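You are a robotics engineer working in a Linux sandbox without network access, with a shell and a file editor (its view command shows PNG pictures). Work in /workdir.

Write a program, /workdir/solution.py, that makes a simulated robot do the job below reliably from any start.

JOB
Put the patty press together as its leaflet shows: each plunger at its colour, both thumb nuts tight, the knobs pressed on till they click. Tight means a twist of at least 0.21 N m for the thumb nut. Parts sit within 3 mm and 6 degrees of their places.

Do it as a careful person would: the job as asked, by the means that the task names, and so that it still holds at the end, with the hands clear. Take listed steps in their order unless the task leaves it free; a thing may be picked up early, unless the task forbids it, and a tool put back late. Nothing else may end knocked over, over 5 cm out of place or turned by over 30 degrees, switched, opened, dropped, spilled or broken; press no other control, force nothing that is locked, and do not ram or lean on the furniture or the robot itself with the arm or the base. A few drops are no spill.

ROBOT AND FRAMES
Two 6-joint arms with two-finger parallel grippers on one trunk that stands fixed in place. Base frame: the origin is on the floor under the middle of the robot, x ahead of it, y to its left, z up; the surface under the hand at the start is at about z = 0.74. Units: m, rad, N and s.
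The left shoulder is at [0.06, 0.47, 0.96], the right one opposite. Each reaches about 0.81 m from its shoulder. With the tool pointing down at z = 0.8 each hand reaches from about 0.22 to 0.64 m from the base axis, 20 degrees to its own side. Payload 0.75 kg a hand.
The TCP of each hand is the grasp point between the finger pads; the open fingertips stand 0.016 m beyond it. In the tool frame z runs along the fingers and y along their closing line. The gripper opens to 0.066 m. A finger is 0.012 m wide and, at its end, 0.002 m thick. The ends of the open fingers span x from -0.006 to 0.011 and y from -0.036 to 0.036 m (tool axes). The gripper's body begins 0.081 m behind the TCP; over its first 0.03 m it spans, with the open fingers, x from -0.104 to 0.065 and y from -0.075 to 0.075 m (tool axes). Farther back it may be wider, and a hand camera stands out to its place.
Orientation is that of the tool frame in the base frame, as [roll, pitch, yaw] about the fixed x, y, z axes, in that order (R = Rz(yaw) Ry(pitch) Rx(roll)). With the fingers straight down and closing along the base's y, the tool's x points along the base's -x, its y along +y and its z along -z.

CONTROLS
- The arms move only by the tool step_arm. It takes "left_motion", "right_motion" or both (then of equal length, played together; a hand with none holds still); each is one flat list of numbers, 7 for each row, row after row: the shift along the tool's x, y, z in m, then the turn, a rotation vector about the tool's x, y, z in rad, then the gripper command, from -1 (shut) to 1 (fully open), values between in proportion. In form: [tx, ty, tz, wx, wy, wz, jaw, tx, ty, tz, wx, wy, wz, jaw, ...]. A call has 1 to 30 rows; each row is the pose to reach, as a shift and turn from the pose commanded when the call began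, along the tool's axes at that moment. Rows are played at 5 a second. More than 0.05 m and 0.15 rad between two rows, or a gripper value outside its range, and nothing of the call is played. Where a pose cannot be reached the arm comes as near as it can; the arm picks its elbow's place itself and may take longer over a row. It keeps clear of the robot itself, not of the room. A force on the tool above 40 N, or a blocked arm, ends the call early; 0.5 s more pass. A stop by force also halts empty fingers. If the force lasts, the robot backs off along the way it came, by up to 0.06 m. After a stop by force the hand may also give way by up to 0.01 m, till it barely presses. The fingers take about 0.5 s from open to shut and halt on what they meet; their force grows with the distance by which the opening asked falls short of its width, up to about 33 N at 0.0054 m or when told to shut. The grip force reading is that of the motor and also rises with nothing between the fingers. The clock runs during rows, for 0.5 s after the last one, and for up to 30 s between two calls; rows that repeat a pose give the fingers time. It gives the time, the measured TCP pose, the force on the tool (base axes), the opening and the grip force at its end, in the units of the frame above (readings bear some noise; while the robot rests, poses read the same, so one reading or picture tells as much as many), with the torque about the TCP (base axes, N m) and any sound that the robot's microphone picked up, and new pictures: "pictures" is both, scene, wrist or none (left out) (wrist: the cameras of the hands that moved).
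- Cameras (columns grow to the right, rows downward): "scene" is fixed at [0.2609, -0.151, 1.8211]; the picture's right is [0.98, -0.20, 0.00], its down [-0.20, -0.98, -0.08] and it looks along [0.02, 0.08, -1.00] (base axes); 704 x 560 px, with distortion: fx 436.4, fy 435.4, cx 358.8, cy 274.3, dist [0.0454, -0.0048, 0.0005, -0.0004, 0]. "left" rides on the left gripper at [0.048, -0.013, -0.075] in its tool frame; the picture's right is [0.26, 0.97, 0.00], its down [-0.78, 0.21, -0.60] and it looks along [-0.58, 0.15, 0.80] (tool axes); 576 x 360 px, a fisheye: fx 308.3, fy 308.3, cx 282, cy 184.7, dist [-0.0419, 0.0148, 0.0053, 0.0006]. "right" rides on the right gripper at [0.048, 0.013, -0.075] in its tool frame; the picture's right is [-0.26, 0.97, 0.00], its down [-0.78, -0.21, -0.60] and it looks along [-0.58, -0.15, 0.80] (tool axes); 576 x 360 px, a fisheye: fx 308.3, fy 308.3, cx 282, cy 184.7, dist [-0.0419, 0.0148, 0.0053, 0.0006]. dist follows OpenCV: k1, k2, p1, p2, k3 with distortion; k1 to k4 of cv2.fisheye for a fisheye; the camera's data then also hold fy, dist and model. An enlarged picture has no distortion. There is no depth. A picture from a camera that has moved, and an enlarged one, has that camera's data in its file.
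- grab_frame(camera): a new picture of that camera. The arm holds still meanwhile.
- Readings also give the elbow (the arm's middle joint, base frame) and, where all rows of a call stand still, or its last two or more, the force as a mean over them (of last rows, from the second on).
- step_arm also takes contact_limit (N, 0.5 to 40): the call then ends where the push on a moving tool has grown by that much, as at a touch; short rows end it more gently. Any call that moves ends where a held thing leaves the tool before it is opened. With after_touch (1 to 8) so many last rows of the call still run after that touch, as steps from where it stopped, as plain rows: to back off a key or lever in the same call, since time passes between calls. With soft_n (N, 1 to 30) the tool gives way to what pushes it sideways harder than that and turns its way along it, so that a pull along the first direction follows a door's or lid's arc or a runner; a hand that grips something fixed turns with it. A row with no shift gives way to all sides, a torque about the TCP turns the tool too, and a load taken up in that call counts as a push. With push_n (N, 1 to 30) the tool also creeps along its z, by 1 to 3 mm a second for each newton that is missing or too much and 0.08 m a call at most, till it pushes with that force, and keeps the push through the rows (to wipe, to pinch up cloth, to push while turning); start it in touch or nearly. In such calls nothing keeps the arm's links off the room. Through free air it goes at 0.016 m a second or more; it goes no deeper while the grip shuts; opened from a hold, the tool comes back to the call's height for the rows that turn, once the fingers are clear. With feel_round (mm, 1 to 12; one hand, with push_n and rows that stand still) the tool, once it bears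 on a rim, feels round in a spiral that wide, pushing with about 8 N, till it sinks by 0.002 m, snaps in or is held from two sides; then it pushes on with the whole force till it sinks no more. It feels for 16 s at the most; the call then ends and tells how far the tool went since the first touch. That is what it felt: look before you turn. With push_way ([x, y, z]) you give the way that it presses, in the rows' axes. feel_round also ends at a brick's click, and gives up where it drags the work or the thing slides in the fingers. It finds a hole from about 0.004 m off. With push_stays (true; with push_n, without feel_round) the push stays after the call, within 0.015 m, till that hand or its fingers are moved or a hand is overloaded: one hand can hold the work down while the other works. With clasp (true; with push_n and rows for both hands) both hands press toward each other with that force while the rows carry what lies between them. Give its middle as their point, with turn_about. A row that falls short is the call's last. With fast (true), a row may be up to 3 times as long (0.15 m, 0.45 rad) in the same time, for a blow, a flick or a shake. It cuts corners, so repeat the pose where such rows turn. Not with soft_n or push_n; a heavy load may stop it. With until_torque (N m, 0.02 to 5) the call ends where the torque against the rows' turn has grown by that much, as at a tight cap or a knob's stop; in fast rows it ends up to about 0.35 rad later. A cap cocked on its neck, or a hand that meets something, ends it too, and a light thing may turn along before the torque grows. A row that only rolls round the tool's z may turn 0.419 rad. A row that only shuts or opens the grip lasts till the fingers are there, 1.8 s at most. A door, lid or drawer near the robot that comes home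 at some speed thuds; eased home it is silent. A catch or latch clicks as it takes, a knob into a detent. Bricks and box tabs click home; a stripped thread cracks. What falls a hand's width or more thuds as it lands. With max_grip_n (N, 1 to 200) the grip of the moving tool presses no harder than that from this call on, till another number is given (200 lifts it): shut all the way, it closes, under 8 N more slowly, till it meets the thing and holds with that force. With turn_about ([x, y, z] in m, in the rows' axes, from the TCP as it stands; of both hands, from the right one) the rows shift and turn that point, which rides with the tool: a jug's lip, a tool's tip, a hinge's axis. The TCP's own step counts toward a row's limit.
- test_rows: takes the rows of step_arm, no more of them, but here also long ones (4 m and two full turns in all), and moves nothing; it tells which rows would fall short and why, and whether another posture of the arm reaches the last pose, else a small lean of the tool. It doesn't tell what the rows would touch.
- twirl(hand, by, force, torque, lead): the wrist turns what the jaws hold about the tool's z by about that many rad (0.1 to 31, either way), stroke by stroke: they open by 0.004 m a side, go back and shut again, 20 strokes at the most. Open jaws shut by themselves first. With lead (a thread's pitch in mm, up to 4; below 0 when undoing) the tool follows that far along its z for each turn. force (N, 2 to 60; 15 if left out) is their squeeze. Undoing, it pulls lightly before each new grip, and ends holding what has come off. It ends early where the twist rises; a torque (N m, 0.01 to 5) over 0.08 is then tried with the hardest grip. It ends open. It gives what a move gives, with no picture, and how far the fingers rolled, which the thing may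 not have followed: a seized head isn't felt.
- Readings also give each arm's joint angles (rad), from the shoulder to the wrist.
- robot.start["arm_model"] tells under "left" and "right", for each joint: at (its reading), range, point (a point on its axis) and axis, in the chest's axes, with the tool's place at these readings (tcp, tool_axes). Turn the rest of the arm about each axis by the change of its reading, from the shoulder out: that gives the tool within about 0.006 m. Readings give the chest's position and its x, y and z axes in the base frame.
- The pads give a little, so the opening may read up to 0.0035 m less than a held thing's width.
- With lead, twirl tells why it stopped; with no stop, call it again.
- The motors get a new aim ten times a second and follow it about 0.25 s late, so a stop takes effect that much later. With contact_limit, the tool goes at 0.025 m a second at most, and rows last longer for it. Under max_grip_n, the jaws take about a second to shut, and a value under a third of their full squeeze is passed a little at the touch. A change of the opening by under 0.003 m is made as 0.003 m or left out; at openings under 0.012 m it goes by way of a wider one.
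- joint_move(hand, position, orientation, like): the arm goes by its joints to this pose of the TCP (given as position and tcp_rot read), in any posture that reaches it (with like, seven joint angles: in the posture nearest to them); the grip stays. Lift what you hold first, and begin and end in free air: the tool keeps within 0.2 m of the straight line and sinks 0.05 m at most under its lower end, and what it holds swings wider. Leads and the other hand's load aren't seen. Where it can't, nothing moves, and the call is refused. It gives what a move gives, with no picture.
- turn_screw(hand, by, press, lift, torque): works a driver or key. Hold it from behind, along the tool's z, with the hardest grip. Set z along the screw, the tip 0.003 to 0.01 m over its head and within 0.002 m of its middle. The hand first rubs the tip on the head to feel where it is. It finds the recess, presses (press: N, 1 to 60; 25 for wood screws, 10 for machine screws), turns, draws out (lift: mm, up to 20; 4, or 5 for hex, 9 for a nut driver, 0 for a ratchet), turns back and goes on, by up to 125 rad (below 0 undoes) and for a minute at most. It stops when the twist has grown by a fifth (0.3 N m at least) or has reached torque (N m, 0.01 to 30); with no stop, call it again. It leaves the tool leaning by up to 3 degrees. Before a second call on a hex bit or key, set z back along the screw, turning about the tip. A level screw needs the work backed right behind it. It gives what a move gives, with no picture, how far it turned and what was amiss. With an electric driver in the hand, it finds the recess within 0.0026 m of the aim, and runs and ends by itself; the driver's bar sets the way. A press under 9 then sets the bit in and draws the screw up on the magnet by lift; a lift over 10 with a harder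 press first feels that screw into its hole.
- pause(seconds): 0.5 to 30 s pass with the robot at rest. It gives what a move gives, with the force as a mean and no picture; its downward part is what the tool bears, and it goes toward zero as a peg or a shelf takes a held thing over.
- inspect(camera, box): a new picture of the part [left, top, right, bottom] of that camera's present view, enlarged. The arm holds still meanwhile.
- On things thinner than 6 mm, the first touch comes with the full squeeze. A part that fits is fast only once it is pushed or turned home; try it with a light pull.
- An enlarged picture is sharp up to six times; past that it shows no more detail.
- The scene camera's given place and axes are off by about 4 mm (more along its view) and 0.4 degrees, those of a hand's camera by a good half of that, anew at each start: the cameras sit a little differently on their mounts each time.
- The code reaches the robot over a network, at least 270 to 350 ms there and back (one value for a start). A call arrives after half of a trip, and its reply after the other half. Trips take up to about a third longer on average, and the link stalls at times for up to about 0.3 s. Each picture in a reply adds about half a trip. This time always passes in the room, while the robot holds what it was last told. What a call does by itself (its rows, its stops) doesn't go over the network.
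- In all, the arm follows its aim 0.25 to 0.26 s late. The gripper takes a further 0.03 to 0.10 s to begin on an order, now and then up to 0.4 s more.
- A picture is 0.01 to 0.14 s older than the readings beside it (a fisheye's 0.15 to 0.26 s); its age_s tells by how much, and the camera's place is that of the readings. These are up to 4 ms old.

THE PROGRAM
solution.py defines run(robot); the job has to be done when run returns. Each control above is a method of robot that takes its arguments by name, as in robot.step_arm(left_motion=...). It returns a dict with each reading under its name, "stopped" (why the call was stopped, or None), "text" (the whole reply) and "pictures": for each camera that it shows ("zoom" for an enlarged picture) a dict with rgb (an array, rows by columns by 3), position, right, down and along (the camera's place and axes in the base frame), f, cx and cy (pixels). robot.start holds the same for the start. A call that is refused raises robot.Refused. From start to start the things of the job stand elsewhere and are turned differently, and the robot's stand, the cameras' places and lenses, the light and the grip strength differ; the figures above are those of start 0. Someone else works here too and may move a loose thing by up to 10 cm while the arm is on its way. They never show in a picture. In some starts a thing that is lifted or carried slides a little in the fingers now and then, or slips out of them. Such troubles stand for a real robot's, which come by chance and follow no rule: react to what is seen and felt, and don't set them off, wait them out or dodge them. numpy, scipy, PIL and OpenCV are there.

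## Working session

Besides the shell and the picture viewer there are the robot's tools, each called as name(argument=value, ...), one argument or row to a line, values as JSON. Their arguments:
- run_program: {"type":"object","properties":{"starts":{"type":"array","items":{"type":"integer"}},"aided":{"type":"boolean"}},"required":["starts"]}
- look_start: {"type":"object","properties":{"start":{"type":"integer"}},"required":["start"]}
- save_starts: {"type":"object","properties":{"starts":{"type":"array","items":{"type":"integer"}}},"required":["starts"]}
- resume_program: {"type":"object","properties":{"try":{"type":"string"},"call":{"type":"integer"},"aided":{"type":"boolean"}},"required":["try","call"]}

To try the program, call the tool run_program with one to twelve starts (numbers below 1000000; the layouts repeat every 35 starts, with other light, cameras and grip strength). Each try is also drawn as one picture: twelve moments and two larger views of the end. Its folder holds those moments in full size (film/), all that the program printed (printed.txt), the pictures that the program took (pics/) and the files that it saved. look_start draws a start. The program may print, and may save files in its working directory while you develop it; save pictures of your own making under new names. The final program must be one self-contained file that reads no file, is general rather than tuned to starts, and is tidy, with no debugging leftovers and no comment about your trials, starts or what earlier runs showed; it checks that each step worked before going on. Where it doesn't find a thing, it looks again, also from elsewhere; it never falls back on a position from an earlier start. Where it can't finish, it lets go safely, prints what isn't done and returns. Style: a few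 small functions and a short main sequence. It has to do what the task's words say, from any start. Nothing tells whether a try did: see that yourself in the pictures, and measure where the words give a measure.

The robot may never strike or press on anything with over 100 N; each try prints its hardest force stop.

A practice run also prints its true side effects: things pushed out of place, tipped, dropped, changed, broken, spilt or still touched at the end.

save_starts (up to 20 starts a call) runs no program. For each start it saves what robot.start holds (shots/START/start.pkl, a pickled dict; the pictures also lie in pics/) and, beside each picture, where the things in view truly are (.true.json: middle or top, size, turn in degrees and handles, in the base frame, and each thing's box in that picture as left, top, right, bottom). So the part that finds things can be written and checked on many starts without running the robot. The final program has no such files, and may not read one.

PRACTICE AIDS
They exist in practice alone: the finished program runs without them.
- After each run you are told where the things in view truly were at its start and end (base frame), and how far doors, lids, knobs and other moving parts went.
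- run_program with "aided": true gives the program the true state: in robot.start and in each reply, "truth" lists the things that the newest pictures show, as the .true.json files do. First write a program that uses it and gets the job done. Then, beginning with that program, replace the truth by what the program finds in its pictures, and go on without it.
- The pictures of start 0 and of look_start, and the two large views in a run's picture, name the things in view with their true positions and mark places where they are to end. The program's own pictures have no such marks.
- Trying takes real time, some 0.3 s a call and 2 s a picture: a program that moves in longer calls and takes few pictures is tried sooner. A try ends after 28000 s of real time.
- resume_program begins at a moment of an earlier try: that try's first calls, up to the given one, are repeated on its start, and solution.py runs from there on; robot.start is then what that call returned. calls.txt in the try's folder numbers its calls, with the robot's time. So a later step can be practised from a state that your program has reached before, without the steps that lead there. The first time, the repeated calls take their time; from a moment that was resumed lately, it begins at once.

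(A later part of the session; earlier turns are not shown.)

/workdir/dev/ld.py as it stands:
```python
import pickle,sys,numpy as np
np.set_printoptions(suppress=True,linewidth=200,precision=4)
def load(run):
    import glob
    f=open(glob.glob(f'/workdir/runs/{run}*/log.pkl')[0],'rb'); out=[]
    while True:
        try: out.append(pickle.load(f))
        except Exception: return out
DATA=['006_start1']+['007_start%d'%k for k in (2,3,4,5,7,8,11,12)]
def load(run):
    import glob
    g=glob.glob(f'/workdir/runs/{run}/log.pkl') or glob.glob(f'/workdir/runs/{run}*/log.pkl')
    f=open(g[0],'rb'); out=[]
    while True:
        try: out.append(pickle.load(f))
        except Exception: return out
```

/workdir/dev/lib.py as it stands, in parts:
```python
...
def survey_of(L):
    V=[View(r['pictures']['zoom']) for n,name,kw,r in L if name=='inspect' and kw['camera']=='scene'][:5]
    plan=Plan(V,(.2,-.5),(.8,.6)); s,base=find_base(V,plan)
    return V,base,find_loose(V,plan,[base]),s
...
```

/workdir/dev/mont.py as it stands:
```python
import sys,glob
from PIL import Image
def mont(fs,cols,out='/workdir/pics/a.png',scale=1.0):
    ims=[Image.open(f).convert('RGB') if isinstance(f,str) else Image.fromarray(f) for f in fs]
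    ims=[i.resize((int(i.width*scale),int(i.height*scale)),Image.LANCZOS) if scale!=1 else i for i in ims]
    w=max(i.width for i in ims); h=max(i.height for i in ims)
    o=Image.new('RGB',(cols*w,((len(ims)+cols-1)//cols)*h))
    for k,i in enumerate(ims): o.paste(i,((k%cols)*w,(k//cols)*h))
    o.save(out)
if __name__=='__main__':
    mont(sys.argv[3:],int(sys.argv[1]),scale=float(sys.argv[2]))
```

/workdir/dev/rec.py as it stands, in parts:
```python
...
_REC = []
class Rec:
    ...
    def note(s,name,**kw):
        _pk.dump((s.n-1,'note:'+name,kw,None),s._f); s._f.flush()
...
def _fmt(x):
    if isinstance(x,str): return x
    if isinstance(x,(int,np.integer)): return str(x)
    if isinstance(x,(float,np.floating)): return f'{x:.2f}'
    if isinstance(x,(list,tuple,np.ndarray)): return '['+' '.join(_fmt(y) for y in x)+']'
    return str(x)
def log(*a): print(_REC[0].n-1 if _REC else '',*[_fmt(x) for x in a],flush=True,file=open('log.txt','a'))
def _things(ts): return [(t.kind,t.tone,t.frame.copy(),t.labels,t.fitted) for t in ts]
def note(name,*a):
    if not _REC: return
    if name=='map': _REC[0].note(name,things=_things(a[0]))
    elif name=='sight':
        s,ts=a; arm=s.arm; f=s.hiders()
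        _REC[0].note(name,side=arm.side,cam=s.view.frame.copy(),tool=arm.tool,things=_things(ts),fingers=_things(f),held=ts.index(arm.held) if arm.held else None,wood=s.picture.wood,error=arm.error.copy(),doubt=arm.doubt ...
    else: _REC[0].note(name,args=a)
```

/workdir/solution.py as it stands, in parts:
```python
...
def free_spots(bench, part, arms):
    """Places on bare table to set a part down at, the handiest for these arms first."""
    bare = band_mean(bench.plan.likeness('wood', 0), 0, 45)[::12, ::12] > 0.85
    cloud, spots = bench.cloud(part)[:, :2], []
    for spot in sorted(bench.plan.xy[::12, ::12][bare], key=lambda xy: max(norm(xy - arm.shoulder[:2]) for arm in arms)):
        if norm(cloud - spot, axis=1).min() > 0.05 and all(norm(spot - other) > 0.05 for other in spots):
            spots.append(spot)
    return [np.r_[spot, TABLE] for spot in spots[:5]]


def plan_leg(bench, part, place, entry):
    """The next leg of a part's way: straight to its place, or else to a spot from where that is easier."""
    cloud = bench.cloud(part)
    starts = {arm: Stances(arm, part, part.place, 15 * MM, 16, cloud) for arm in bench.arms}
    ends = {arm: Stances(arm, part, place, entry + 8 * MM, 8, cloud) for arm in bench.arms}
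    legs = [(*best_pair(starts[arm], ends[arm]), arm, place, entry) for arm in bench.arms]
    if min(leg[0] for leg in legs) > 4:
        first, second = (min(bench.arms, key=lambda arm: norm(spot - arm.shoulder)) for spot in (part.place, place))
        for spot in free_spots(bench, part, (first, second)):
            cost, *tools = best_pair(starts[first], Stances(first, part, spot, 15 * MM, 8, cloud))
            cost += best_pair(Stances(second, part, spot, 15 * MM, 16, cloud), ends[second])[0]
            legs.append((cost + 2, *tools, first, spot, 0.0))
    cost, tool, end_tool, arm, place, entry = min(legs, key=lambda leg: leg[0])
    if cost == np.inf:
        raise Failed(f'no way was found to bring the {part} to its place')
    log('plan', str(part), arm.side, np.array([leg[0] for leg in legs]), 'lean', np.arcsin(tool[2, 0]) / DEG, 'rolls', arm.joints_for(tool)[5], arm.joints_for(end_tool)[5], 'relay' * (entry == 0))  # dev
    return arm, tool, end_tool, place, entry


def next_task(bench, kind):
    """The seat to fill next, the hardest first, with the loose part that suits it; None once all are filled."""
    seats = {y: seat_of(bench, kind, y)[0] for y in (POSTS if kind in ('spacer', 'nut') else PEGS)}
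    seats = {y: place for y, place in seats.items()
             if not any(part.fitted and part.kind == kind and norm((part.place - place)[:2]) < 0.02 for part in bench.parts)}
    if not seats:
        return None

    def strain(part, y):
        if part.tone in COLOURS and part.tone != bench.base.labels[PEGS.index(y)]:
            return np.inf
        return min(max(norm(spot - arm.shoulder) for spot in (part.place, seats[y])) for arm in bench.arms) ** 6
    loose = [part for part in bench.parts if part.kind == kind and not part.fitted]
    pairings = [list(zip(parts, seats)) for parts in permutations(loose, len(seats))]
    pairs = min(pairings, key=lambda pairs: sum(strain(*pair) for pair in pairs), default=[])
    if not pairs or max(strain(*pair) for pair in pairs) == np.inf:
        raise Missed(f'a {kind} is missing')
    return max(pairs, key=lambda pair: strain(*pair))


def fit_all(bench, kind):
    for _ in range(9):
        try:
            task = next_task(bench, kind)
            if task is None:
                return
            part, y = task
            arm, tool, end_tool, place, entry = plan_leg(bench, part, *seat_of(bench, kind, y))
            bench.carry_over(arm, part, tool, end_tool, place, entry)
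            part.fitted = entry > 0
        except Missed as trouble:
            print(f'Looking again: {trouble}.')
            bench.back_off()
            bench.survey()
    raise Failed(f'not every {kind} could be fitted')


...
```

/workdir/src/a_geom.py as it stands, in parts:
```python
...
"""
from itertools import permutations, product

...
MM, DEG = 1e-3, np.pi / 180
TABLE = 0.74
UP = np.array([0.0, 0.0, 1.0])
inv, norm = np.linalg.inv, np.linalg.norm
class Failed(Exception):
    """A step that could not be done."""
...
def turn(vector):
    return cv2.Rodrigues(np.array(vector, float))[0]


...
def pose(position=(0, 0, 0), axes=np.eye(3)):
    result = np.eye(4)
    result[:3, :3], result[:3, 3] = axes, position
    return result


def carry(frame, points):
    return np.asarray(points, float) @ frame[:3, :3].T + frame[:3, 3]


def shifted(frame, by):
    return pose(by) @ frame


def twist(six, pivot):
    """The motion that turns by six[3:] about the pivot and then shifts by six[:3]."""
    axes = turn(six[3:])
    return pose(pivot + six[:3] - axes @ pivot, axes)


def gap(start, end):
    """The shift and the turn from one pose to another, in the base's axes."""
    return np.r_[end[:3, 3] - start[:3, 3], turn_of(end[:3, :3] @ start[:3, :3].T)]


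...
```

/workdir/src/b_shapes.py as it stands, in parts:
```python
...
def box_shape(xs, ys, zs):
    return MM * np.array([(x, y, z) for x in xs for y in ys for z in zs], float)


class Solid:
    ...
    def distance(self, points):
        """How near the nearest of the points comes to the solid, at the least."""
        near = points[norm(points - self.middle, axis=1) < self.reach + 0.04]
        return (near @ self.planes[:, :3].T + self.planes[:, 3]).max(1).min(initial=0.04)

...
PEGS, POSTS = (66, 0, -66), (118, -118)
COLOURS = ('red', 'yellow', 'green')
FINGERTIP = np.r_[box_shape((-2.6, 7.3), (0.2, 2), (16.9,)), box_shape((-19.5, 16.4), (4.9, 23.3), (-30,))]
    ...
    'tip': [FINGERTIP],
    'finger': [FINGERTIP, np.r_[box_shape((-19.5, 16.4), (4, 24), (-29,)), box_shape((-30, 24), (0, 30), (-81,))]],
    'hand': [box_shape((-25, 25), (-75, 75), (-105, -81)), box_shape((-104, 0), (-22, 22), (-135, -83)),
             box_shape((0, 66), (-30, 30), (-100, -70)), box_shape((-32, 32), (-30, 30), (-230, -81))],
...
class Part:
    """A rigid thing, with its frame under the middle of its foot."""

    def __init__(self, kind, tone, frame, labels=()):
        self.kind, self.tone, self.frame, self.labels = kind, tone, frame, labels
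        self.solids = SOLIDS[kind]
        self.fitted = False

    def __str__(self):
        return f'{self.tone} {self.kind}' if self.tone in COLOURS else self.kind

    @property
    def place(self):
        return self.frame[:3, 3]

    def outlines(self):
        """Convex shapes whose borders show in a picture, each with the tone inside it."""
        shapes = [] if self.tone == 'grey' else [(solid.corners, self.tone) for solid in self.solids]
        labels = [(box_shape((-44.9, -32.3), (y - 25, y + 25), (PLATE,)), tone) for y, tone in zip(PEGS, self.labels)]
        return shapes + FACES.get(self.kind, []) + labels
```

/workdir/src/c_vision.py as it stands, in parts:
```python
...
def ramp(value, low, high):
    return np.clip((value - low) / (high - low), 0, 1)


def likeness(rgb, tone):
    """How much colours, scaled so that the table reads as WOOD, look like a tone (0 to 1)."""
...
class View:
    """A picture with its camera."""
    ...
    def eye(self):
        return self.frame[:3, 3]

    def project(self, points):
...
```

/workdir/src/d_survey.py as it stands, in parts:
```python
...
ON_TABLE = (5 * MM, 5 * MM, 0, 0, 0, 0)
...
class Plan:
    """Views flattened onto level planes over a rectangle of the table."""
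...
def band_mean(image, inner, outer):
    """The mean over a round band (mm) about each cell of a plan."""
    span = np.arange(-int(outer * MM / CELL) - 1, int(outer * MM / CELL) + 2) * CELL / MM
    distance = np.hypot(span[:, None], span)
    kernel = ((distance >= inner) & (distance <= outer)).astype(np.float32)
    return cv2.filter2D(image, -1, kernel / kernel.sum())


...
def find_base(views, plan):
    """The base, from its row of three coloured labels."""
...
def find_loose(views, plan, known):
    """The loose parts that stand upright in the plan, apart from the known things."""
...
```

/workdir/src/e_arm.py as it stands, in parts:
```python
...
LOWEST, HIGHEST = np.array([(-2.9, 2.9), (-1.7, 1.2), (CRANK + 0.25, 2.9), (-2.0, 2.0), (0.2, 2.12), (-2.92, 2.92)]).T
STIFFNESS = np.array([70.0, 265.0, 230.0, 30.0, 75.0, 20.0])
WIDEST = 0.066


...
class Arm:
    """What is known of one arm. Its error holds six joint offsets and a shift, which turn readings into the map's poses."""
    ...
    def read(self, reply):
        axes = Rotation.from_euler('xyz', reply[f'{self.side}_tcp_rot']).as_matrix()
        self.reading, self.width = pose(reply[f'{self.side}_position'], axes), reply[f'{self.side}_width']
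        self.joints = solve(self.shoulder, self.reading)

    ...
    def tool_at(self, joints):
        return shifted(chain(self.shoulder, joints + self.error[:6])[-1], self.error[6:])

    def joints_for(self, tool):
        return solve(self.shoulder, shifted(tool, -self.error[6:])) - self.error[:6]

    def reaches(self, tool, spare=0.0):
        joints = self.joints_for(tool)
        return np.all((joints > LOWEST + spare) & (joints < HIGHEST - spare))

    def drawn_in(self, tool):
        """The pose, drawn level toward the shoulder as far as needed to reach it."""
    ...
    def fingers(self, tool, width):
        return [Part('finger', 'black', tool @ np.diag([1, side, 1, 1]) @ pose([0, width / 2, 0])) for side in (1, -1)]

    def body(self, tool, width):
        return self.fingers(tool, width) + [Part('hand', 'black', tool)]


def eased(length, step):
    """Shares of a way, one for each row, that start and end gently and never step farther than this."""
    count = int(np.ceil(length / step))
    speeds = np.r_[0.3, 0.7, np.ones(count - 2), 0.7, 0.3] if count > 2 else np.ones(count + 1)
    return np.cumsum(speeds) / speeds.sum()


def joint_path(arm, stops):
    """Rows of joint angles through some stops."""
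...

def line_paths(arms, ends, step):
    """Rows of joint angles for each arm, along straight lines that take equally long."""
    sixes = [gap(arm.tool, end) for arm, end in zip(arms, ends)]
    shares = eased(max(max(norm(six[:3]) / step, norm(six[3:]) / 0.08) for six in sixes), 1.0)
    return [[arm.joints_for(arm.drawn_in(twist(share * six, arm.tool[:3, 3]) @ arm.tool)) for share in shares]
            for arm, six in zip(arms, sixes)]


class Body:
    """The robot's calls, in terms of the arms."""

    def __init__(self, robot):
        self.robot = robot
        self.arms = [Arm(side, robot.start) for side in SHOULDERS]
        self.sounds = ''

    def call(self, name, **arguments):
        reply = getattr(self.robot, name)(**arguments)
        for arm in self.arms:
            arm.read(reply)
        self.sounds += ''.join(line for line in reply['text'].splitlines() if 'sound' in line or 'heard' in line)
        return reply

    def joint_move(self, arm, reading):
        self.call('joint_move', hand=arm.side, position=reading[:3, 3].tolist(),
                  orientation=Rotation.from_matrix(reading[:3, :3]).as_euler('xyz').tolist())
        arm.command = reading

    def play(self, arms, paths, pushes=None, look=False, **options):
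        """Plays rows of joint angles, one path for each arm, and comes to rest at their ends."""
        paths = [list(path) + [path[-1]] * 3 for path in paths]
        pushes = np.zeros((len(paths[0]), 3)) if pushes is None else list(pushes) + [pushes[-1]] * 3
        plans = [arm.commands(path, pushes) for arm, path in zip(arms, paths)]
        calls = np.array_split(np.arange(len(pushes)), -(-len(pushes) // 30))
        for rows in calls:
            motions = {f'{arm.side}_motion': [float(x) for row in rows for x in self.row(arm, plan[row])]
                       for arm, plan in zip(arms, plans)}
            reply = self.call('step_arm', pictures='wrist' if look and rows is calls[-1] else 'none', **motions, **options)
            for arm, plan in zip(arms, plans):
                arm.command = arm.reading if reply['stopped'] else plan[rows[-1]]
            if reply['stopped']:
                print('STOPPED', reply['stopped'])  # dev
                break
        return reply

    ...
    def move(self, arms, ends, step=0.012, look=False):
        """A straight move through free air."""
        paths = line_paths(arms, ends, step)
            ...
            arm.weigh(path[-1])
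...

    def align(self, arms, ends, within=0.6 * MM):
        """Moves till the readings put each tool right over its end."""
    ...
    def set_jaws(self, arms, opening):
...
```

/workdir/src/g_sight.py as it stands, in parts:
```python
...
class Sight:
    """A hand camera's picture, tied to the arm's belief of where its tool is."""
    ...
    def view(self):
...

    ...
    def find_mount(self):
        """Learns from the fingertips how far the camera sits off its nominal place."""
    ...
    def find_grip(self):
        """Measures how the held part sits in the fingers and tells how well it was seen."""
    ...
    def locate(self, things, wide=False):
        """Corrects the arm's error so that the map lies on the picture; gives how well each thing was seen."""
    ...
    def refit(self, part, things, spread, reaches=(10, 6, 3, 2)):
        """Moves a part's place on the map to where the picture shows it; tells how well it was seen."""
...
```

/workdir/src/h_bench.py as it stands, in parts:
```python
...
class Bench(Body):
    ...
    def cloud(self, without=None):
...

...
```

```bash
cd /workdir; python - <<'E'
s=open('src/b_shapes.py').read()
s=s.replace("""    'finger': [FINGERTIP, np.r_[box_shape((-19.5, 16.4), (4, 24), (-29,)), box_shape((-30, 24), (0, 30), (-81,))]],
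""","""    'finger': [FINGERTIP, np.r_[box_shape((-19.5, 16.4), (5, 24), (-29,)), box_shape((-12, 12), (39,), (-29,)),
                                box_shape((-23, 23), (6, 37), (-43,)), box_shape((-30, 28), (4, 42), (-81,))]],
""")
s=s.replace("""    @property
    def place(self):
        return self.frame[:3, 3]
""","""    @property
    def place(self):
        return self.frame[:3, 3]

    @property
    def height(self):
        return max(solid.corners[:, 2].max() for solid in self.solids)
""")
open('src/b_shapes.py','w').write(s)
E
cat > src/f_plan.py <<'E'
# ---------------------------------------------------------------- planning grasps and routes

PINCH = np.array([2, 0, 10]) * MM
# kind: its width across the grip, the grip's height over its foot and the opening to come and go with (mm)
GRIPS = {'disc': (47, 10.5, 62), 'ring': (56, 29, 66), 'plunger': (12, 50, 30), 'spacer': (23, 41, 37),
         'bar': (32, 9, 48), 'nut': (30, 11, 42), 'knob': (36, 19, 50)}
GRIPS = {kind: namedtuple('Grip', 'width height opening')(*np.array(sizes) * MM) for kind, sizes in GRIPS.items()}
LEANS = sorted(np.arange(-63, 64, 7) * DEG, key=abs)
HEADINGS = np.arange(24) * 15 * DEG
BACKDROP = (0.76, 0.35)
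Hold = namedtuple('Hold', 'cost arm tool end', defaults=(np.inf, None, None, None))


def headroom(part):
    """How far over its grip the fingertips are clear of a part."""
    return part.height - GRIPS[part.kind].height + 9 * MM


def cloud_of(things):
    return np.concatenate([carry(thing.frame, solid.skin) for thing in things for solid in thing.solids])


def clearance(pieces, cloud):
    """How near some moving pieces come to the cloud's points beside them, the table or the back of the bench."""
    nearest = 0.04
    for piece in pieces:
        corners = carry(piece.frame, np.concatenate([solid.corners for solid in piece.solids]))
        points = carry(inv(piece.frame), cloud[cloud[:, 2] > corners[:, 2].min() - (piece.kind != 'finger') * 0.04])
        nearest = min(nearest, *(solid.distance(points) for solid in piece.solids))
        if piece.kind == 'hand':
            heights = corners[:, 2] - TABLE
            nearest = min(nearest, heights.min(), (BACKDROP[0] + BACKDROP[1] * heights - corners[:, 0]).min())
    return nearest


def grasp_pose(point, heading, lean):
    """The tool pinching a point with its closing line level; a positive lean has the camera behind the fingers."""
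    axes = turn(UP * heading) @ turn((0, -lean, 0)) @ np.diag([-1.0, 1.0, -1.0])
    return pose(point - axes @ PINCH, axes)


def stance_cost(arm, part, tool, rise, cloud):
    """How awkward it is to come straight down to a grip from rise above it, and to come and go with open fingers."""
    clear = shifted(tool, headroom(part) * UP)
    if not (arm.reaches(tool, 0.02) and arm.reaches(shifted(tool, rise * UP), 0.02)
            and abs(gap(clear, arm.drawn_in(clear))[:3] @ tool[:3, 1]) < 2 * MM):
        return np.inf
    room, joints = clearance(arm.body(tool, GRIPS[part.kind].opening), cloud) / MM, arm.joints_for(shifted(tool, rise * UP))
    tight = np.maximum(0, 0.25 - np.minimum(joints - LOWEST, HIGHEST - joints)) @ (0, 0, 4, 2, 2, 3)
    return 3 * max(0, 1 - room / 16) ** 2 + tight if room > 2.5 else np.inf


class Stances:
    """The ways for an arm to hold a part with its foot at a frame, worked out lean by lean."""

    def __init__(self, arm, part, frame, rise, cloud):
        self.arm, self.part, self.rise, self.cloud, self.known = arm, part, rise, cloud, {}
        self.point, self.headings = carry(frame, GRIPS[part.kind].height * UP), HEADINGS
        if part.kind == 'bar':
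            outward = frame[:3, 1] * np.sign(frame[1, 1] * arm.shoulder[1])
            self.point, self.headings = self.point + POSTS[0] * MM * outward, [np.arctan2(-outward[1], -outward[0])]

    def at(self, lean):
        if lean not in self.known:
            tools = [grasp_pose(self.point, heading, lean) for heading in self.headings]
            self.known[lean] = [(cost, self.arm.joints_for(tool)[5], tool) for tool in tools
                                if (cost := stance_cost(self.arm, self.part, tool, self.rise, self.cloud)) < np.inf]
        return self.known[lean]


def best_hold(start, end):
    """The best way for one arm to take a part from one stance to another, with its foot in the camera's view."""
    best, foot = Hold(), GRIPS[start.part.kind].height
    for lean in LEANS:
        price = (lean / (25 * DEG)) ** 2 + 0.3 * (lean < 0) + ramp(abs(foot * np.sin(lean) - 3 * MM), 0.022, 0.04) * 3
        if price < best.cost:
            for (cost, roll, tool), (end_cost, end_roll, end_tool) in product(start.at(lean), end.at(lean)):
                total = price + cost + end_cost + abs(roll - end_roll) * (0.1 + abs(lean))
                if total < best.cost:
                    best = Hold(total, start.arm, tool, end_tool)
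    return best


def route(arm, end, cloud):
    """Rows of joint angles to a pose: up, across and down, no higher than needed to keep clear."""
    def room(joints):
        tool = arm.tool_at(joints)
        load = [Part(arm.held.kind, arm.held.tone, tool @ arm.grip)] if arm.held else []
        lowest = [piece.place[2] - TABLE for piece in load] + [tool[2, 3] - 0.017 - TABLE]
        pieces = arm.body(tool, max(arm.width, arm.opening))
        return min(*lowest, clearance(pieces + load, cloud), clearance(pieces[:2], cloud + 0.02 * UP))
    options = []
    for height in np.arange(min(arm.tool[2, 3], end[2, 3]), TABLE + 0.36, 0.02):
        stops = [arm.joints_for(arm.drawn_in(shifted(tool, max(0, height - tool[2, 3]) * UP))) for tool in (arm.tool, end)]
        least = min(room(joints) for joints in np.linspace(*stops, 4 + int(norm(stops[1] - stops[0])[()] / 0.04)))
        options.append((least, stops))
        if least > 0.02:
            break
    least, stops = max(options, key=lambda option: option[0])
    log('route', least * 1e3, len(options))  # dev
    return joint_path(arm, [arm.joints, *stops, arm.joints_for(end)])
E
sed -i 's/^from itertools import permutations, product/from collections import namedtuple\nfrom itertools import permutations, product/' src/a_geom.py
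grep -n "height_of\|opening_for" -r src dev/*.py | grep -v "^src/h_\|^src/i_"
```

```text
dev/e6.py:10:                targets.append((pt+UP*(height_of(p)+.022),(-25,0,30)))
```

```bash
cd /workdir; python - <<'E'
s=open('src/e_arm.py').read()
a=s.index("def line_paths"); b=s.index("class Body")
s=s[:a]+'''def line_paths(arms, ends, step, spin=0.08):
    """Rows of joint angles for each arm, that take the points between the fingertips along straight lines together."""
    sixes = [gap(arm.tool @ pose(PINCH), end @ pose(PINCH)) for arm, end in zip(arms, ends)]
    shares = eased(max(max(norm(six[:3]) / step, norm(six[3:]) / spin) for six in sixes), 1.0)
    return [[arm.joints_for(arm.drawn_in(twist(share * six, carry(arm.tool, PINCH)) @ arm.tool)) for share in shares]
            for arm, six in zip(arms, sixes)]


'''+s[b:]
s=s.replace("WIDEST = 0.066\n","WIDEST, PINCH = 0.066, np.array([2, 0, 10]) * MM\n")
s=s.replace("""        self.sounds += ''.join(line for line in reply['text'].splitlines() if 'sound' in line or 'heard' in line)
""","""        if 'sound' in reply['text'] or 'hear' in reply['text']: log('SOUND', [l for l in reply['text'].splitlines() if 'sound' in l or 'hear' in l])  # dev
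""")
s=s.replace("""        self.sounds = ''\n""","")
s=s.replace("print('STOPPED', reply['stopped'])  # dev","log('STOPPED', reply['stopped'])  # dev")
open('src/e_arm.py','w').write(s)
s=open('src/f_plan.py').read()
s=s.replace("PINCH = np.array([2, 0, 10]) * MM\n","")
a=s.index("    def at(self, lean):"); b=s.index("def best_hold")
s=s[:a]+'''    def cost(self, tool):
        return stance_cost(self.arm, self.part, tool, self.rise, self.cloud)

    def at(self, lean):
        if lean not in self.known:
            tools = [grasp_pose(self.point, heading, lean) for heading in self.headings]
            self.known[lean] = [(cost, self.arm.joints_for(tool)[5], tool) for tool in tools if (cost := self.cost(tool)) < np.inf]
        return self.known[lean]


class Strokes(Stances):
    """Stances from which the part can also be turned clockwise, the farther the better."""

    def stroke(self, tool):
        """The longest handy turn from a pose, and what it costs."""
        worst, best = 0.0, (np.inf, 0.0)
        for angle in HEADINGS[:10]:
            worst = max(worst, super().cost(twist(np.r_[0, 0, 0, -angle * UP], self.point) @ tool))
            if worst == np.inf:
                break
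            best = min(best, (worst + 5 / angle, angle)) if angle > 0.6 else best
        return best

    def cost(self, tool):
        return self.stroke(tool)[0]


'''+s[b:]
open('src/f_plan.py','w').write(s)
E
cat > src/h_bench.py <<'E'
# ---------------------------------------------------------------- the bench: the map and both arms

AREA = (0.22, -0.52), (0.8, 0.58)
HOVER = 20 * MM
PECKS = MM * np.array([(0, 0, 0), (0, 0, 0), (1.5, 0, 0), (-0.8, 1.4, 0), (-0.8, -1.4, 0), (1.3, 2.2, 0), (-2.6, 0, 0), (1.3, -2.2, 0)])


class Missed(Exception):
    """A thing was not where the map or the hand should have it."""


class Bench(Body):
    def __init__(self, robot):
        super().__init__(robot)
        self.base, self.parts, self.bare = None, [], None

    @property
    def things(self):
        return [self.base] + self.parts

    def cloud(self, without=None):
        return cloud_of([thing for thing in self.things if thing is not without])

    def rest_pose(self, arm):
        place = np.array([0.28, np.sign(arm.shoulder[1]) * 0.6, 1.04])
        return grasp_pose(place, np.arctan2(*(place - arm.shoulder)[1::-1]), 0)

    def travel(self, arm, end, look=False):
        """Takes a hand over everything to a pose."""
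        return self.play([arm], [route(arm, end, self.cloud(arm.held))], look=look)

    def park(self, but=()):
        for arm in self.arms:
            if arm not in but and norm(gap(arm.tool, self.rest_pose(arm))[:3]) > 0.05:
                self.travel(arm, self.rest_pose(arm))

    def overview(self):
        """Enlarged pictures of the whole working area from above."""
        whole = View(self.robot.grab_frame(camera='scene')['pictures']['scene'])
        xs, ys = (np.linspace(low, high, count) for low, high, count in zip(*AREA, (3, 4)))
        views = []
        for x, y in product(zip(xs - 0.02, xs[1:] + 0.02), zip(ys - 0.02, ys[1:] + 0.02)):
            pixels = np.clip(whole.project(np.array(list(product(x, y, (TABLE, TABLE + 0.05))))), 0, whole.size)
            box = np.r_[pixels.min(0), pixels.max(0)].astype(int)
            if (box[2:] - box[:2]).min() > 30:
                views.append(View(self.robot.inspect(camera='scene', box=box.tolist())['pictures']['zoom']))
        return views

    def survey(self):
        """Maps the base, every part that is still loose and the bare table."""
        if self.base:
            self.park()
        else:
            for arm in self.arms:
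                self.joint_move(arm, self.rest_pose(arm))
        views = self.overview()
        plan = Plan(views, *AREA)
        self.base = self.base or find_base(views, plan)[1]
        if self.base is None:
            raise Failed('the base was not found')
        self.parts = [part for part in self.parts if part.fitted]
        self.parts += find_loose(views, plan, self.things)
        self.bare = plan.xy[::12, ::12][band_mean(plan.likeness('wood', 0), 0, 45)[::12, ::12] > 0.85]
        log('survey', len(self.parts), self.base.place)  # dev
        note('map', self.things)  # dev

    def look(self, arm, reply):
        """Takes in a hand's picture: how it holds its part, and where it truly is."""
        sight = Sight(arm, reply['pictures'][arm.side])
        if arm.held is None:
            sight.find_mount()
        elif sight.find_grip() < 0.25:
            note('sight', sight, self.things)  # dev
            raise Missed(f'the {arm.held} is not in the hand')
        sight.found = sight.locate(self.things, arm.seen_at is None) or sight.locate(self.things, True)
        note('sight', sight, self.things)  # dev
        return sight

    def find_feet(self, arm):
        """Lets an arm learn its errors from a few looks at the base."""
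        toward = (self.base.place - arm.shoulder) * (1, 1, 0)
        heading = np.arctan2(toward[1], toward[0])
        self.park(but=[arm])
        for reach, lean, spin in ((0.4, 10, 0), (0.5, 20, 0.6), (0.52, 5, -0.6)):
            place = arm.shoulder * (1, 1, 0) + toward * reach / norm(toward) + (TABLE + 0.19) * UP
            self.look(arm, self.travel(arm, grasp_pose(place, heading + spin, lean * DEG), look=True))

    def lower(self, arms, ends, careful):
        """Comes down to the ends in short steps; gives the height that is left where it can go no farther."""
        start = np.mean([arm.tool[2, 3] - end[2, 3] for arm, end in zip(arms, ends)])
        left = start
        while left > 1.5 * MM:
            step = min(left + 0.5 * MM, 6 * MM if start - left < careful else 10 * MM)
            paths = line_paths(arms, [shifted(end, (left - step) * UP) for end in ends], 3 * MM)
            stopped = self.play(arms, paths)['stopped']
            heights = [arm.tool[2, 3] - end[2, 3] for arm, end in zip(arms, ends)]
            before, left = left, max(heights)
            log('lower', [gap(end, arm.tool)[:3] * 1e3 for arm, end in zip(arms, ends)])  # dev
            if stopped or before - left < min(0.25 * step, step - 2 * MM):
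                break
        return left

    def grasp(self, part, holds):
        """Finds a part again with each hand's camera and takes hold of it."""
        def tools(rise):
            return [arm.drawn_in(shifted(part.frame @ inv(grip), rise * UP)) for arm, grip in zip(arms, grips)]

        def find(arm, reply):
            spread = ON_TABLE + 3 * DEG * np.eye(6)[5] * (part.kind == 'bar')
            if self.look(arm, reply).refit(part, self.things, spread) < 0.4:
                raise Missed(f'the {part} is not where it was')
        arms, grips = [hold.arm for hold in holds], [inv(hold.tool) @ part.frame for hold in holds]
        self.park(but=arms)
        for index, arm in enumerate(arms):
            arm.opening = GRIPS[part.kind].opening
            find(arm, self.travel(arm, tools(headroom(part) + 30 * MM)[index], look=True))
        reply = self.move(arms, tools(headroom(part) + 6 * MM), look=True)
        for arm in arms:
            find(arm, reply)
        self.align(arms, tools(headroom(part) + 4 * MM), 1.2 * MM)
        if self.lower(arms, tools(0), 0) > 4 * MM:
            raise Missed(f'the fingers met something beside the {part}')
        self.set_jaws(arms, 0.0)
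        log('closed', [arm.width * 1e3 for arm in arms], [gap(tool, arm.tool)[:3] * 1e3 for arm, tool in zip(arms, tools(0))])  # dev
        if any(abs(arm.width - GRIPS[part.kind].width + 1.5 * MM) > 4 * MM for arm in arms):
            raise Missed(f'the fingers missed the {part}')
        for arm in arms:
            arm.held, arm.grip = part, inv(arm.tool) @ part.frame

    def over(self, arms, goal, height):
        """The poses of the tools that hold the part this high over its goal."""
        return [arm.drawn_in(shifted(goal @ inv(arm.grip), height * UP)) for arm in arms]

    def bring(self, arms, goal, height):
        """Lifts the held part and takes it to a height over its goal; gives the last reply."""
        self.move(arms, [shifted(arm.tool, 20 * MM * UP) for arm in arms])
        ends = self.over(arms, goal, height)
        if len(arms) == 1:
            return self.travel(arms[0], ends[0], look=True)
        self.move(arms, [shifted(arm.tool, (end - arm.tool)[2, 3] * UP) for arm, end in zip(arms, ends)])
        return self.move(arms, ends, look=True)

    def insert(self, arms, goal, entry, guided):
        """Lowers the held part onto its goal, trying beside it where it meets a rim higher than guided."""
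        left, reply = entry, self.bring(arms, goal, entry + HOVER)
        for peck in PECKS:
            for arm in arms:
                self.look(arm, reply)
            reply = self.move(arms, self.over(arms, goal, left + 7 * MM), look=True)
            for arm in arms:
                self.look(arm, reply)
            self.align(arms, self.over(arms, shifted(goal, peck), left + 4 * MM))
            note('aligned', self)  # dev
            left = self.lower(arms, self.over(arms, shifted(goal, peck), 0), 10 * MM)
            if left < guided:
                return left
            reply = self.move(arms, [shifted(arm.tool, 12 * MM * UP) for arm in arms], look=True)
        raise Missed(f'the {arms[0].held} does not go on')

    def let_go(self, arms):
        """Opens the fingers and lifts them clear of the part; gives the last reply."""
        part = arms[0].held
        self.set_jaws(arms, GRIPS[part.kind].opening)
        for arm in arms:
            arm.held, arm.load = None, 0.0
        return self.move(arms, [shifted(arm.tool, (headroom(part) + 16 * MM) * UP) for arm in arms], look=True)

    def back_off(self):
        """Opens and lifts the hands that are at work."""
        for arm in self.arms:
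            if arm.opening < WIDEST or arm.tool[2, 3] < TABLE + 0.12:
                self.set_jaws([arm], min(WIDEST, max(arm.width + 8 * MM, arm.opening)))
                arm.held, arm.load = None, 0.0
                self.move([arm], [shifted(arm.tool, 40 * MM * UP)])
E
cat > src/i_job.py <<'E'
# ---------------------------------------------------------------- the job

# kind: the heights (mm over the table) of its foot when it is home, meets its first guide and is safely guided
SEATS = {'disc': (14, 22, 18), 'ring': (14, 29, 24), 'plunger': (29, 56, 48), 'spacer': (14, 97, 70), 'bar': (69, 133, 75),
         'nut': (81, 97, 101), 'knob': (123, 133, 137)}
PLACES = {'spacer': POSTS, 'bar': (0,), 'nut': POSTS}
GUIDES = {'ring': 'disc', 'plunger': 'ring', 'knob': 'plunger'}
Leg = namedtuple('Leg', 'holds goal entry guided')


def seat_of(bench, kind, y):
    """Where a part's foot belongs."""
    seat = bench.base.frame @ pose((0, y * MM, SEATS[kind][0] * MM))
    for guide in bench.parts:
        if guide.fitted and guide.kind == GUIDES.get(kind) and norm((guide.place - seat[:3, 3])[:2]) < 0.01:
            seat[:2, 3] = carry(guide.frame, guide.height * UP)[:2]
    return seat


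def free_spots(bench, part, arms):
    """Places on bare table to set a part down at, the handiest for these arms first."""
    cloud, spots = bench.cloud(part)[:, :2], []
    for spot in sorted(bench.bare, key=lambda xy: max(norm(xy - arm.shoulder[:2]) for arm in arms)):
        if norm(cloud - spot, axis=1).min() > 0.05 and all(norm(spot - other) > 0.05 for other in spots):
            spots.append(spot)
    return [pose([*spot, TABLE]) for spot in spots[:5]]


def plan_leg(bench, part, seat):
    """The next leg of a part's way: straight to its seat, or else to a spot from where that is easier."""
    cloud, (home, entry, guided) = bench.cloud(part), np.array(SEATS[part.kind]) * MM
    entry, guided = entry - home, guided - home
    starts = {arm: Stances(arm, part, part.frame, 15 * MM, cloud) for arm in bench.arms}
    ends = {arm: (Strokes if part.kind == 'nut' else Stances)(arm, part, seat, entry + 8 * MM, cloud) for arm in bench.arms}
    holds = [best_hold(starts[arm], ends[arm]) for arm in bench.arms]
    teams = [holds] if part.kind == 'bar' else [[hold] for hold in holds]
    legs = [(max(hold.cost for hold in team), Leg(team, seat, entry, guided)) for team in teams]
    if part.kind != 'bar' and min(hold.cost for hold in holds) > 4:
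        first, second = (min(bench.arms, key=lambda arm: norm(spot - arm.shoulder)) for spot in (part.place, seat[:3, 3]))
        for spot in free_spots(bench, part, (first, second)):
            hold = best_hold(starts[first], Stances(first, part, spot, 15 * MM, cloud))
            onward = best_hold(Stances(second, part, spot, 15 * MM, cloud), ends[second])
            legs.append((hold.cost + onward.cost + 2, Leg([hold], spot, 0.0, 5 * MM)))
    cost, leg = min(legs, key=lambda pair: pair[0])
    if cost == np.inf:
        raise Failed(f'no way was found to bring the {part} to its place')
    log('plan', str(part), np.array([cost for cost, _ in legs]), [(hold.arm.side, np.arcsin(hold.tool[2, 0]) / DEG, hold.arm.joints_for(hold.tool)[5], hold.arm.joints_for(hold.end)[5]) for hold in leg.holds], 'relay' * (leg.entry == 0))  # dev
    goal = leg.holds[0].end @ inv(leg.holds[0].tool) @ part.frame
    return leg._replace(goal=pose(leg.goal[:3, 3], goal[:3, :3]))


def next_task(bench, kind):
    """The seat to fill next, the hardest first, with the loose part that suits it; None once all are filled."""
    seats = {y: seat_of(bench, kind, y) for y in PLACES.get(kind, PEGS)}
    seats = {y: seat for y, seat in seats.items()
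             if not any(part.fitted and part.kind == kind and norm(gap(part.frame, seat)[:2]) < 0.02 for part in bench.parts)}
    if not seats:
        return None

    def strain(part, y):
        if part.tone in COLOURS and part.tone != bench.base.labels[PEGS.index(y)]:
            return np.inf
        return min(max(norm(spot - arm.shoulder) for spot in (part.place, seats[y][:3, 3])) for arm in bench.arms) ** 6
    loose = [part for part in bench.parts if part.kind == kind and not part.fitted]
    pairings = [list(zip(parts, seats)) for parts in permutations(loose, len(seats))]
    pairs = min(pairings, key=lambda pairs: sum(strain(*pair) for pair in pairs), default=[])
    if not pairs or max(strain(*pair) for pair in pairs) == np.inf:
        raise Missed(f'a {kind} is missing')
    part, y = max(pairs, key=lambda pair: strain(*pair))
    return part, seats[y]


def carry_out(bench, part, leg):
    """Takes a part along one leg of its way."""
    arms = [hold.arm for hold in leg.holds]
    bench.grasp(part, leg.holds)
    left = bench.insert(arms, leg.goal, leg.entry, leg.guided)
    if leg.entry and part.kind in ('nut', 'knob'):
        note('state', bench)  # dev
        raise Failed('experiment')
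    reply = bench.let_go(arms)
    part.frame, part.fitted = leg.goal, leg.entry > 0
    for arm in arms:
        quality = bench.look(arm, reply).refit(part, bench.things, [1.5 * MM] * 2 + [0.5 * MM] + [0.5 * DEG] * 2 + [0])
    log('placed', str(part), left * 1e3, quality)  # dev


def fit_all(bench, kind):
    for _ in range(9):
        try:
            note('state', bench)  # dev
            task = next_task(bench, kind)
            if task is None:
                return
            carry_out(bench, task[0], plan_leg(bench, *task))
        except Missed as trouble:
            print(f'Looking again: {trouble}.')
            log('MISSED', trouble)  # dev
            bench.back_off()
            bench.survey()
    raise Failed(f'not every {kind} could be fitted')


def run(robot):
    robot = Rec(robot)  # dev
    bench = Bench(robot)
    bench.survey()
    for arm in bench.arms:
        bench.find_feet(arm)
    try:
        for kind in SEATS:
            fit_all(bench, kind)
    except Failed as trouble:
        print(f'Not done: {trouble}.')
E
python - <<'E'
s=open('/workdir/dev/rec.py').read()
s=s.replace("    else: _REC[0].note(name,args=a)","    elif name in('state','aligned'): _REC[0].note(name,state=_state(a[0]))\n    else: _REC[0].note(name,args=a)")
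s+='''def _state(b):
    ts=b.things
    return dict(things=_things(ts),bare=b.bare,arms=[{**a.__dict__,'held':ts.index(a.held) if a.held else None} for a in b.arms])
def restore(robot,st):
    b=Bench.__new__(Bench); b.robot=robot; ts=[]
    for k,t,f,l,fit in st['things']: p=Part(k,t,f,l); p.fitted=fit; ts.append(p)
    b.base,b.parts,b.bare=ts[0],ts[1:],st['bare']; b.arms=[]
    for d in st['arms']:
        a=Arm.__new__(Arm); a.__dict__.update(d); a.held=None if d['held'] is None else ts[d['held']]; b.arms.append(a)
    return b
'''
open('/workdir/dev/rec.py','w').write(s)
E
cat > dev/t_plan.py <<'E'
exec(open('lib.py').read())
import pickle,time,sys,os
from rec import _fmt
def log(*a): print(*[_fmt(x) for x in a]) if VERB else None
VERB=len(sys.argv)>1
if not os.path.exists('maps2.pkl'):
    M={}
    for run in DATA:
        L=load(run); V,base,parts,s=survey_of(L); plan=Plan(V,*AREA)
        M[run]=({k:v for k,v in L[0][3].items() if k!='pictures'},[(p.kind,p.tone,p.frame,p.labels) for p in [base]+parts],plan.xy[::12, ::12][band_mean(plan.likeness('wood', 0), 0, 45)[::12, ::12] > 0.85])
    pickle.dump(M,open('maps2.pkl','wb'))
for run,(st,ts,bare) in pickle.load(open('maps2.pkl','rb')).items():
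    if VERB and not any(run.endswith('start'+a) for a in sys.argv[1:]): continue
    class R: start=st
    b=Bench(R); ts=[Part(*t) for t in ts]; b.base,b.parts,b.bare=ts[0],ts[1:],bare; t=time.time(); out=[]
    for kind in SEATS:
        try:
            while task:=next_task(b,kind):
                part=task[0]; leg=plan_leg(b,*task); out.append(f"{kind[:2]}{'*'*(leg.entry==0)}:"+'/'.join(f"{np.arcsin(h.tool[2,0])/DEG:.0f}({h.cost:.0f})" for h in leg.holds)); part.frame=leg.goal; part.fitted=leg.entry>0
        except Failed as e: out.append(f'FAILED {e} {part.place}')
    print(run,b.base.place[:2],f'{time.time()-t:.0f}s',' '.join(out))
E
cd dev; python t_plan.py
```

```text
Traceback (most recent call last):
  File "/workdir/dev/t_plan.py", line 19, in <module>
    part=task[0]; leg=plan_leg(b,*task); out.append(f"{kind[:2]}{'*'*(leg.entry==0)}:"+'/'.join(f"{np.arcsin(h.tool[2,0])/DEG:.0f}({h.cost:.0f})" for h in leg.holds)); part.frame=leg.goal; part.fitted=leg.entry>0
                      ~~~~~~~~^^^^^^^^^
  File "/workdir/src/i_job.py", line 47, in plan_leg
    log('plan', str(part), np.array([cost for cost, _ in legs]), [(hold.arm.side, np.arcsin(hold.tool[2, 0]) / DEG, hold.arm.joints_for(hold.tool)[5], hold.arm.joints_for(hold.end)[5]) for hold in leg.holds], 'relay' * (leg.entry == 0))  # dev
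                                                                                                                                                                                                                 ~~~~~~~~^~~~~~~~~~~~~~~~~~
TypeError: can't multiply sequence by non-int of type 'numpy.bool'
```

```bash
cd /workdir; sed -i "s/'relay' \* (leg.entry == 0)/'relay' * int(leg.entry == 0)/" src/i_job.py; sed -i "s/'\*'\*(leg.entry==0)/'*'*int(leg.entry==0)/" dev/t_plan.py; cd dev; python t_plan.py
```

```text
006_start1 [ 0.4704 -0.0248] 9s di:-35(2) di:-14(1) di:0(0) ri:-21(1) ri:-7(0) ri:0(0) pl:-21(1) pl:-7(0) pl:-7(0) sp:-42(4) sp:-21(1) ba:-7(1)/-14(1) nu:-14(3) nu:-14(3) kn:-28(2) kn:-14(0) kn:-14(0)
007_start2 [ 0.5116 -0.0665] 13s di*:0(0) di:-35(3) di:21(3) di:0(0) ri:-49(8) ri:-35(4) ri:21(1) pl:-21(1) pl:-14(0) pl:-7(0) sp:-21(1) sp:-14(1) ba:-21(1)/-14(1) nu:-21(5) nu:-14(3) kn:-21(2) kn:-14(0) kn:0(0)
007_start3 [0.4717 0.1288] 12s di:-14(0) di:0(0) di:0(0) ri:-21(1) ri:0(0) ri:0(0) pl:-35(3) pl:-28(1) pl:-28(1) sp:-35(3) sp:0(0) ba:0(1)/-21(1) nu:-28(5) nu:-7(3) kn:-42(4) kn*:0(0) kn:-28(2) kn:0(0)
007_start4 [ 0.5683 -0.0199] 19s di:-35(4) di*:0(0) di:21(3) di:21(3) FAILED no way was found to bring the ring to its place [0.7015 0.1215 0.74  ] pl*:-21(1) pl:-28(2) pl:-28(2) pl:-21(1) sp:-21(1) sp:-14(0) ba:-28(3)/-21(3) nu:-21(6) nu:-21(5) kn*:0(0) kn:-28(1) kn:-28(2) kn:-21(1)
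007_start5 [ 0.4744 -0.0859] 13s di*:0(0) di:-35(3) di:14(2) di:0(0) ri:-35(3) ri:-14(1) ri:-21(1) pl:-14(0) pl:0(0) pl:0(0) sp*:0(0) sp:-35(3) sp:0(0) ba:-14(0)/0(0) nu:-21(4) nu:-14(3) kn:-7(0) kn:-14(1) kn:0(0)
007_start7 [0.5186 0.0829] 18s di:-21(1) di:-7(0) di:0(0) ri:-49(6) ri:-14(0) ri:0(0) pl:-49(7) pl*:0(0) pl:21(2) pl:-7(0) sp:-21(1) sp:0(0) ba:0(0)/-28(1) nu:-28(6) nu:-14(3) kn*:0(0) kn*:0(0) kn:-28(1) kn:-14(0) kn:0(0)
007_start8 [ 0.518  -0.0797] 15s di*:0(0) di:-35(2) di:21(3) di:0(0) ri:-42(4) ri:28(2) ri:-14(0) pl:-21(1) pl:-7(0) pl:0(0) sp*:-7(0) sp:-21(1) sp:0(0) ba:-21(1)/0(0) nu:-28(5) nu:-14(3) kn:-21(2) kn:-14(0) kn:0(0)
007_start11 [0.5218 0.0186] 11s di:-35(2) di:-21(1) di:7(0) FAILED no way was found to bring the ring to its place [0.6495 0.0299 0.74  ] pl*:-14(0) pl:-28(2) pl:-14(0) pl:-7(0) sp:-35(2) sp:0(0) ba:0(1)/-14(2) nu:-14(4) nu:-7(3) kn*:0(0) kn:-28(2) kn:-21(1) kn:-14(0)
007_start12 [0.4553 0.1234] 12s di:0(0) di:0(0) di:0(0) ri:0(0) ri:0(0) ri:0(0) pl:-35(3) pl:-28(2) pl:-7(0) sp:7(3) sp:0(0) ba:0(0)/-21(3) nu:-21(5) nu:-14(3) kn*:0(0) kn:-42(4) kn:-28(1) kn:0(0)
```

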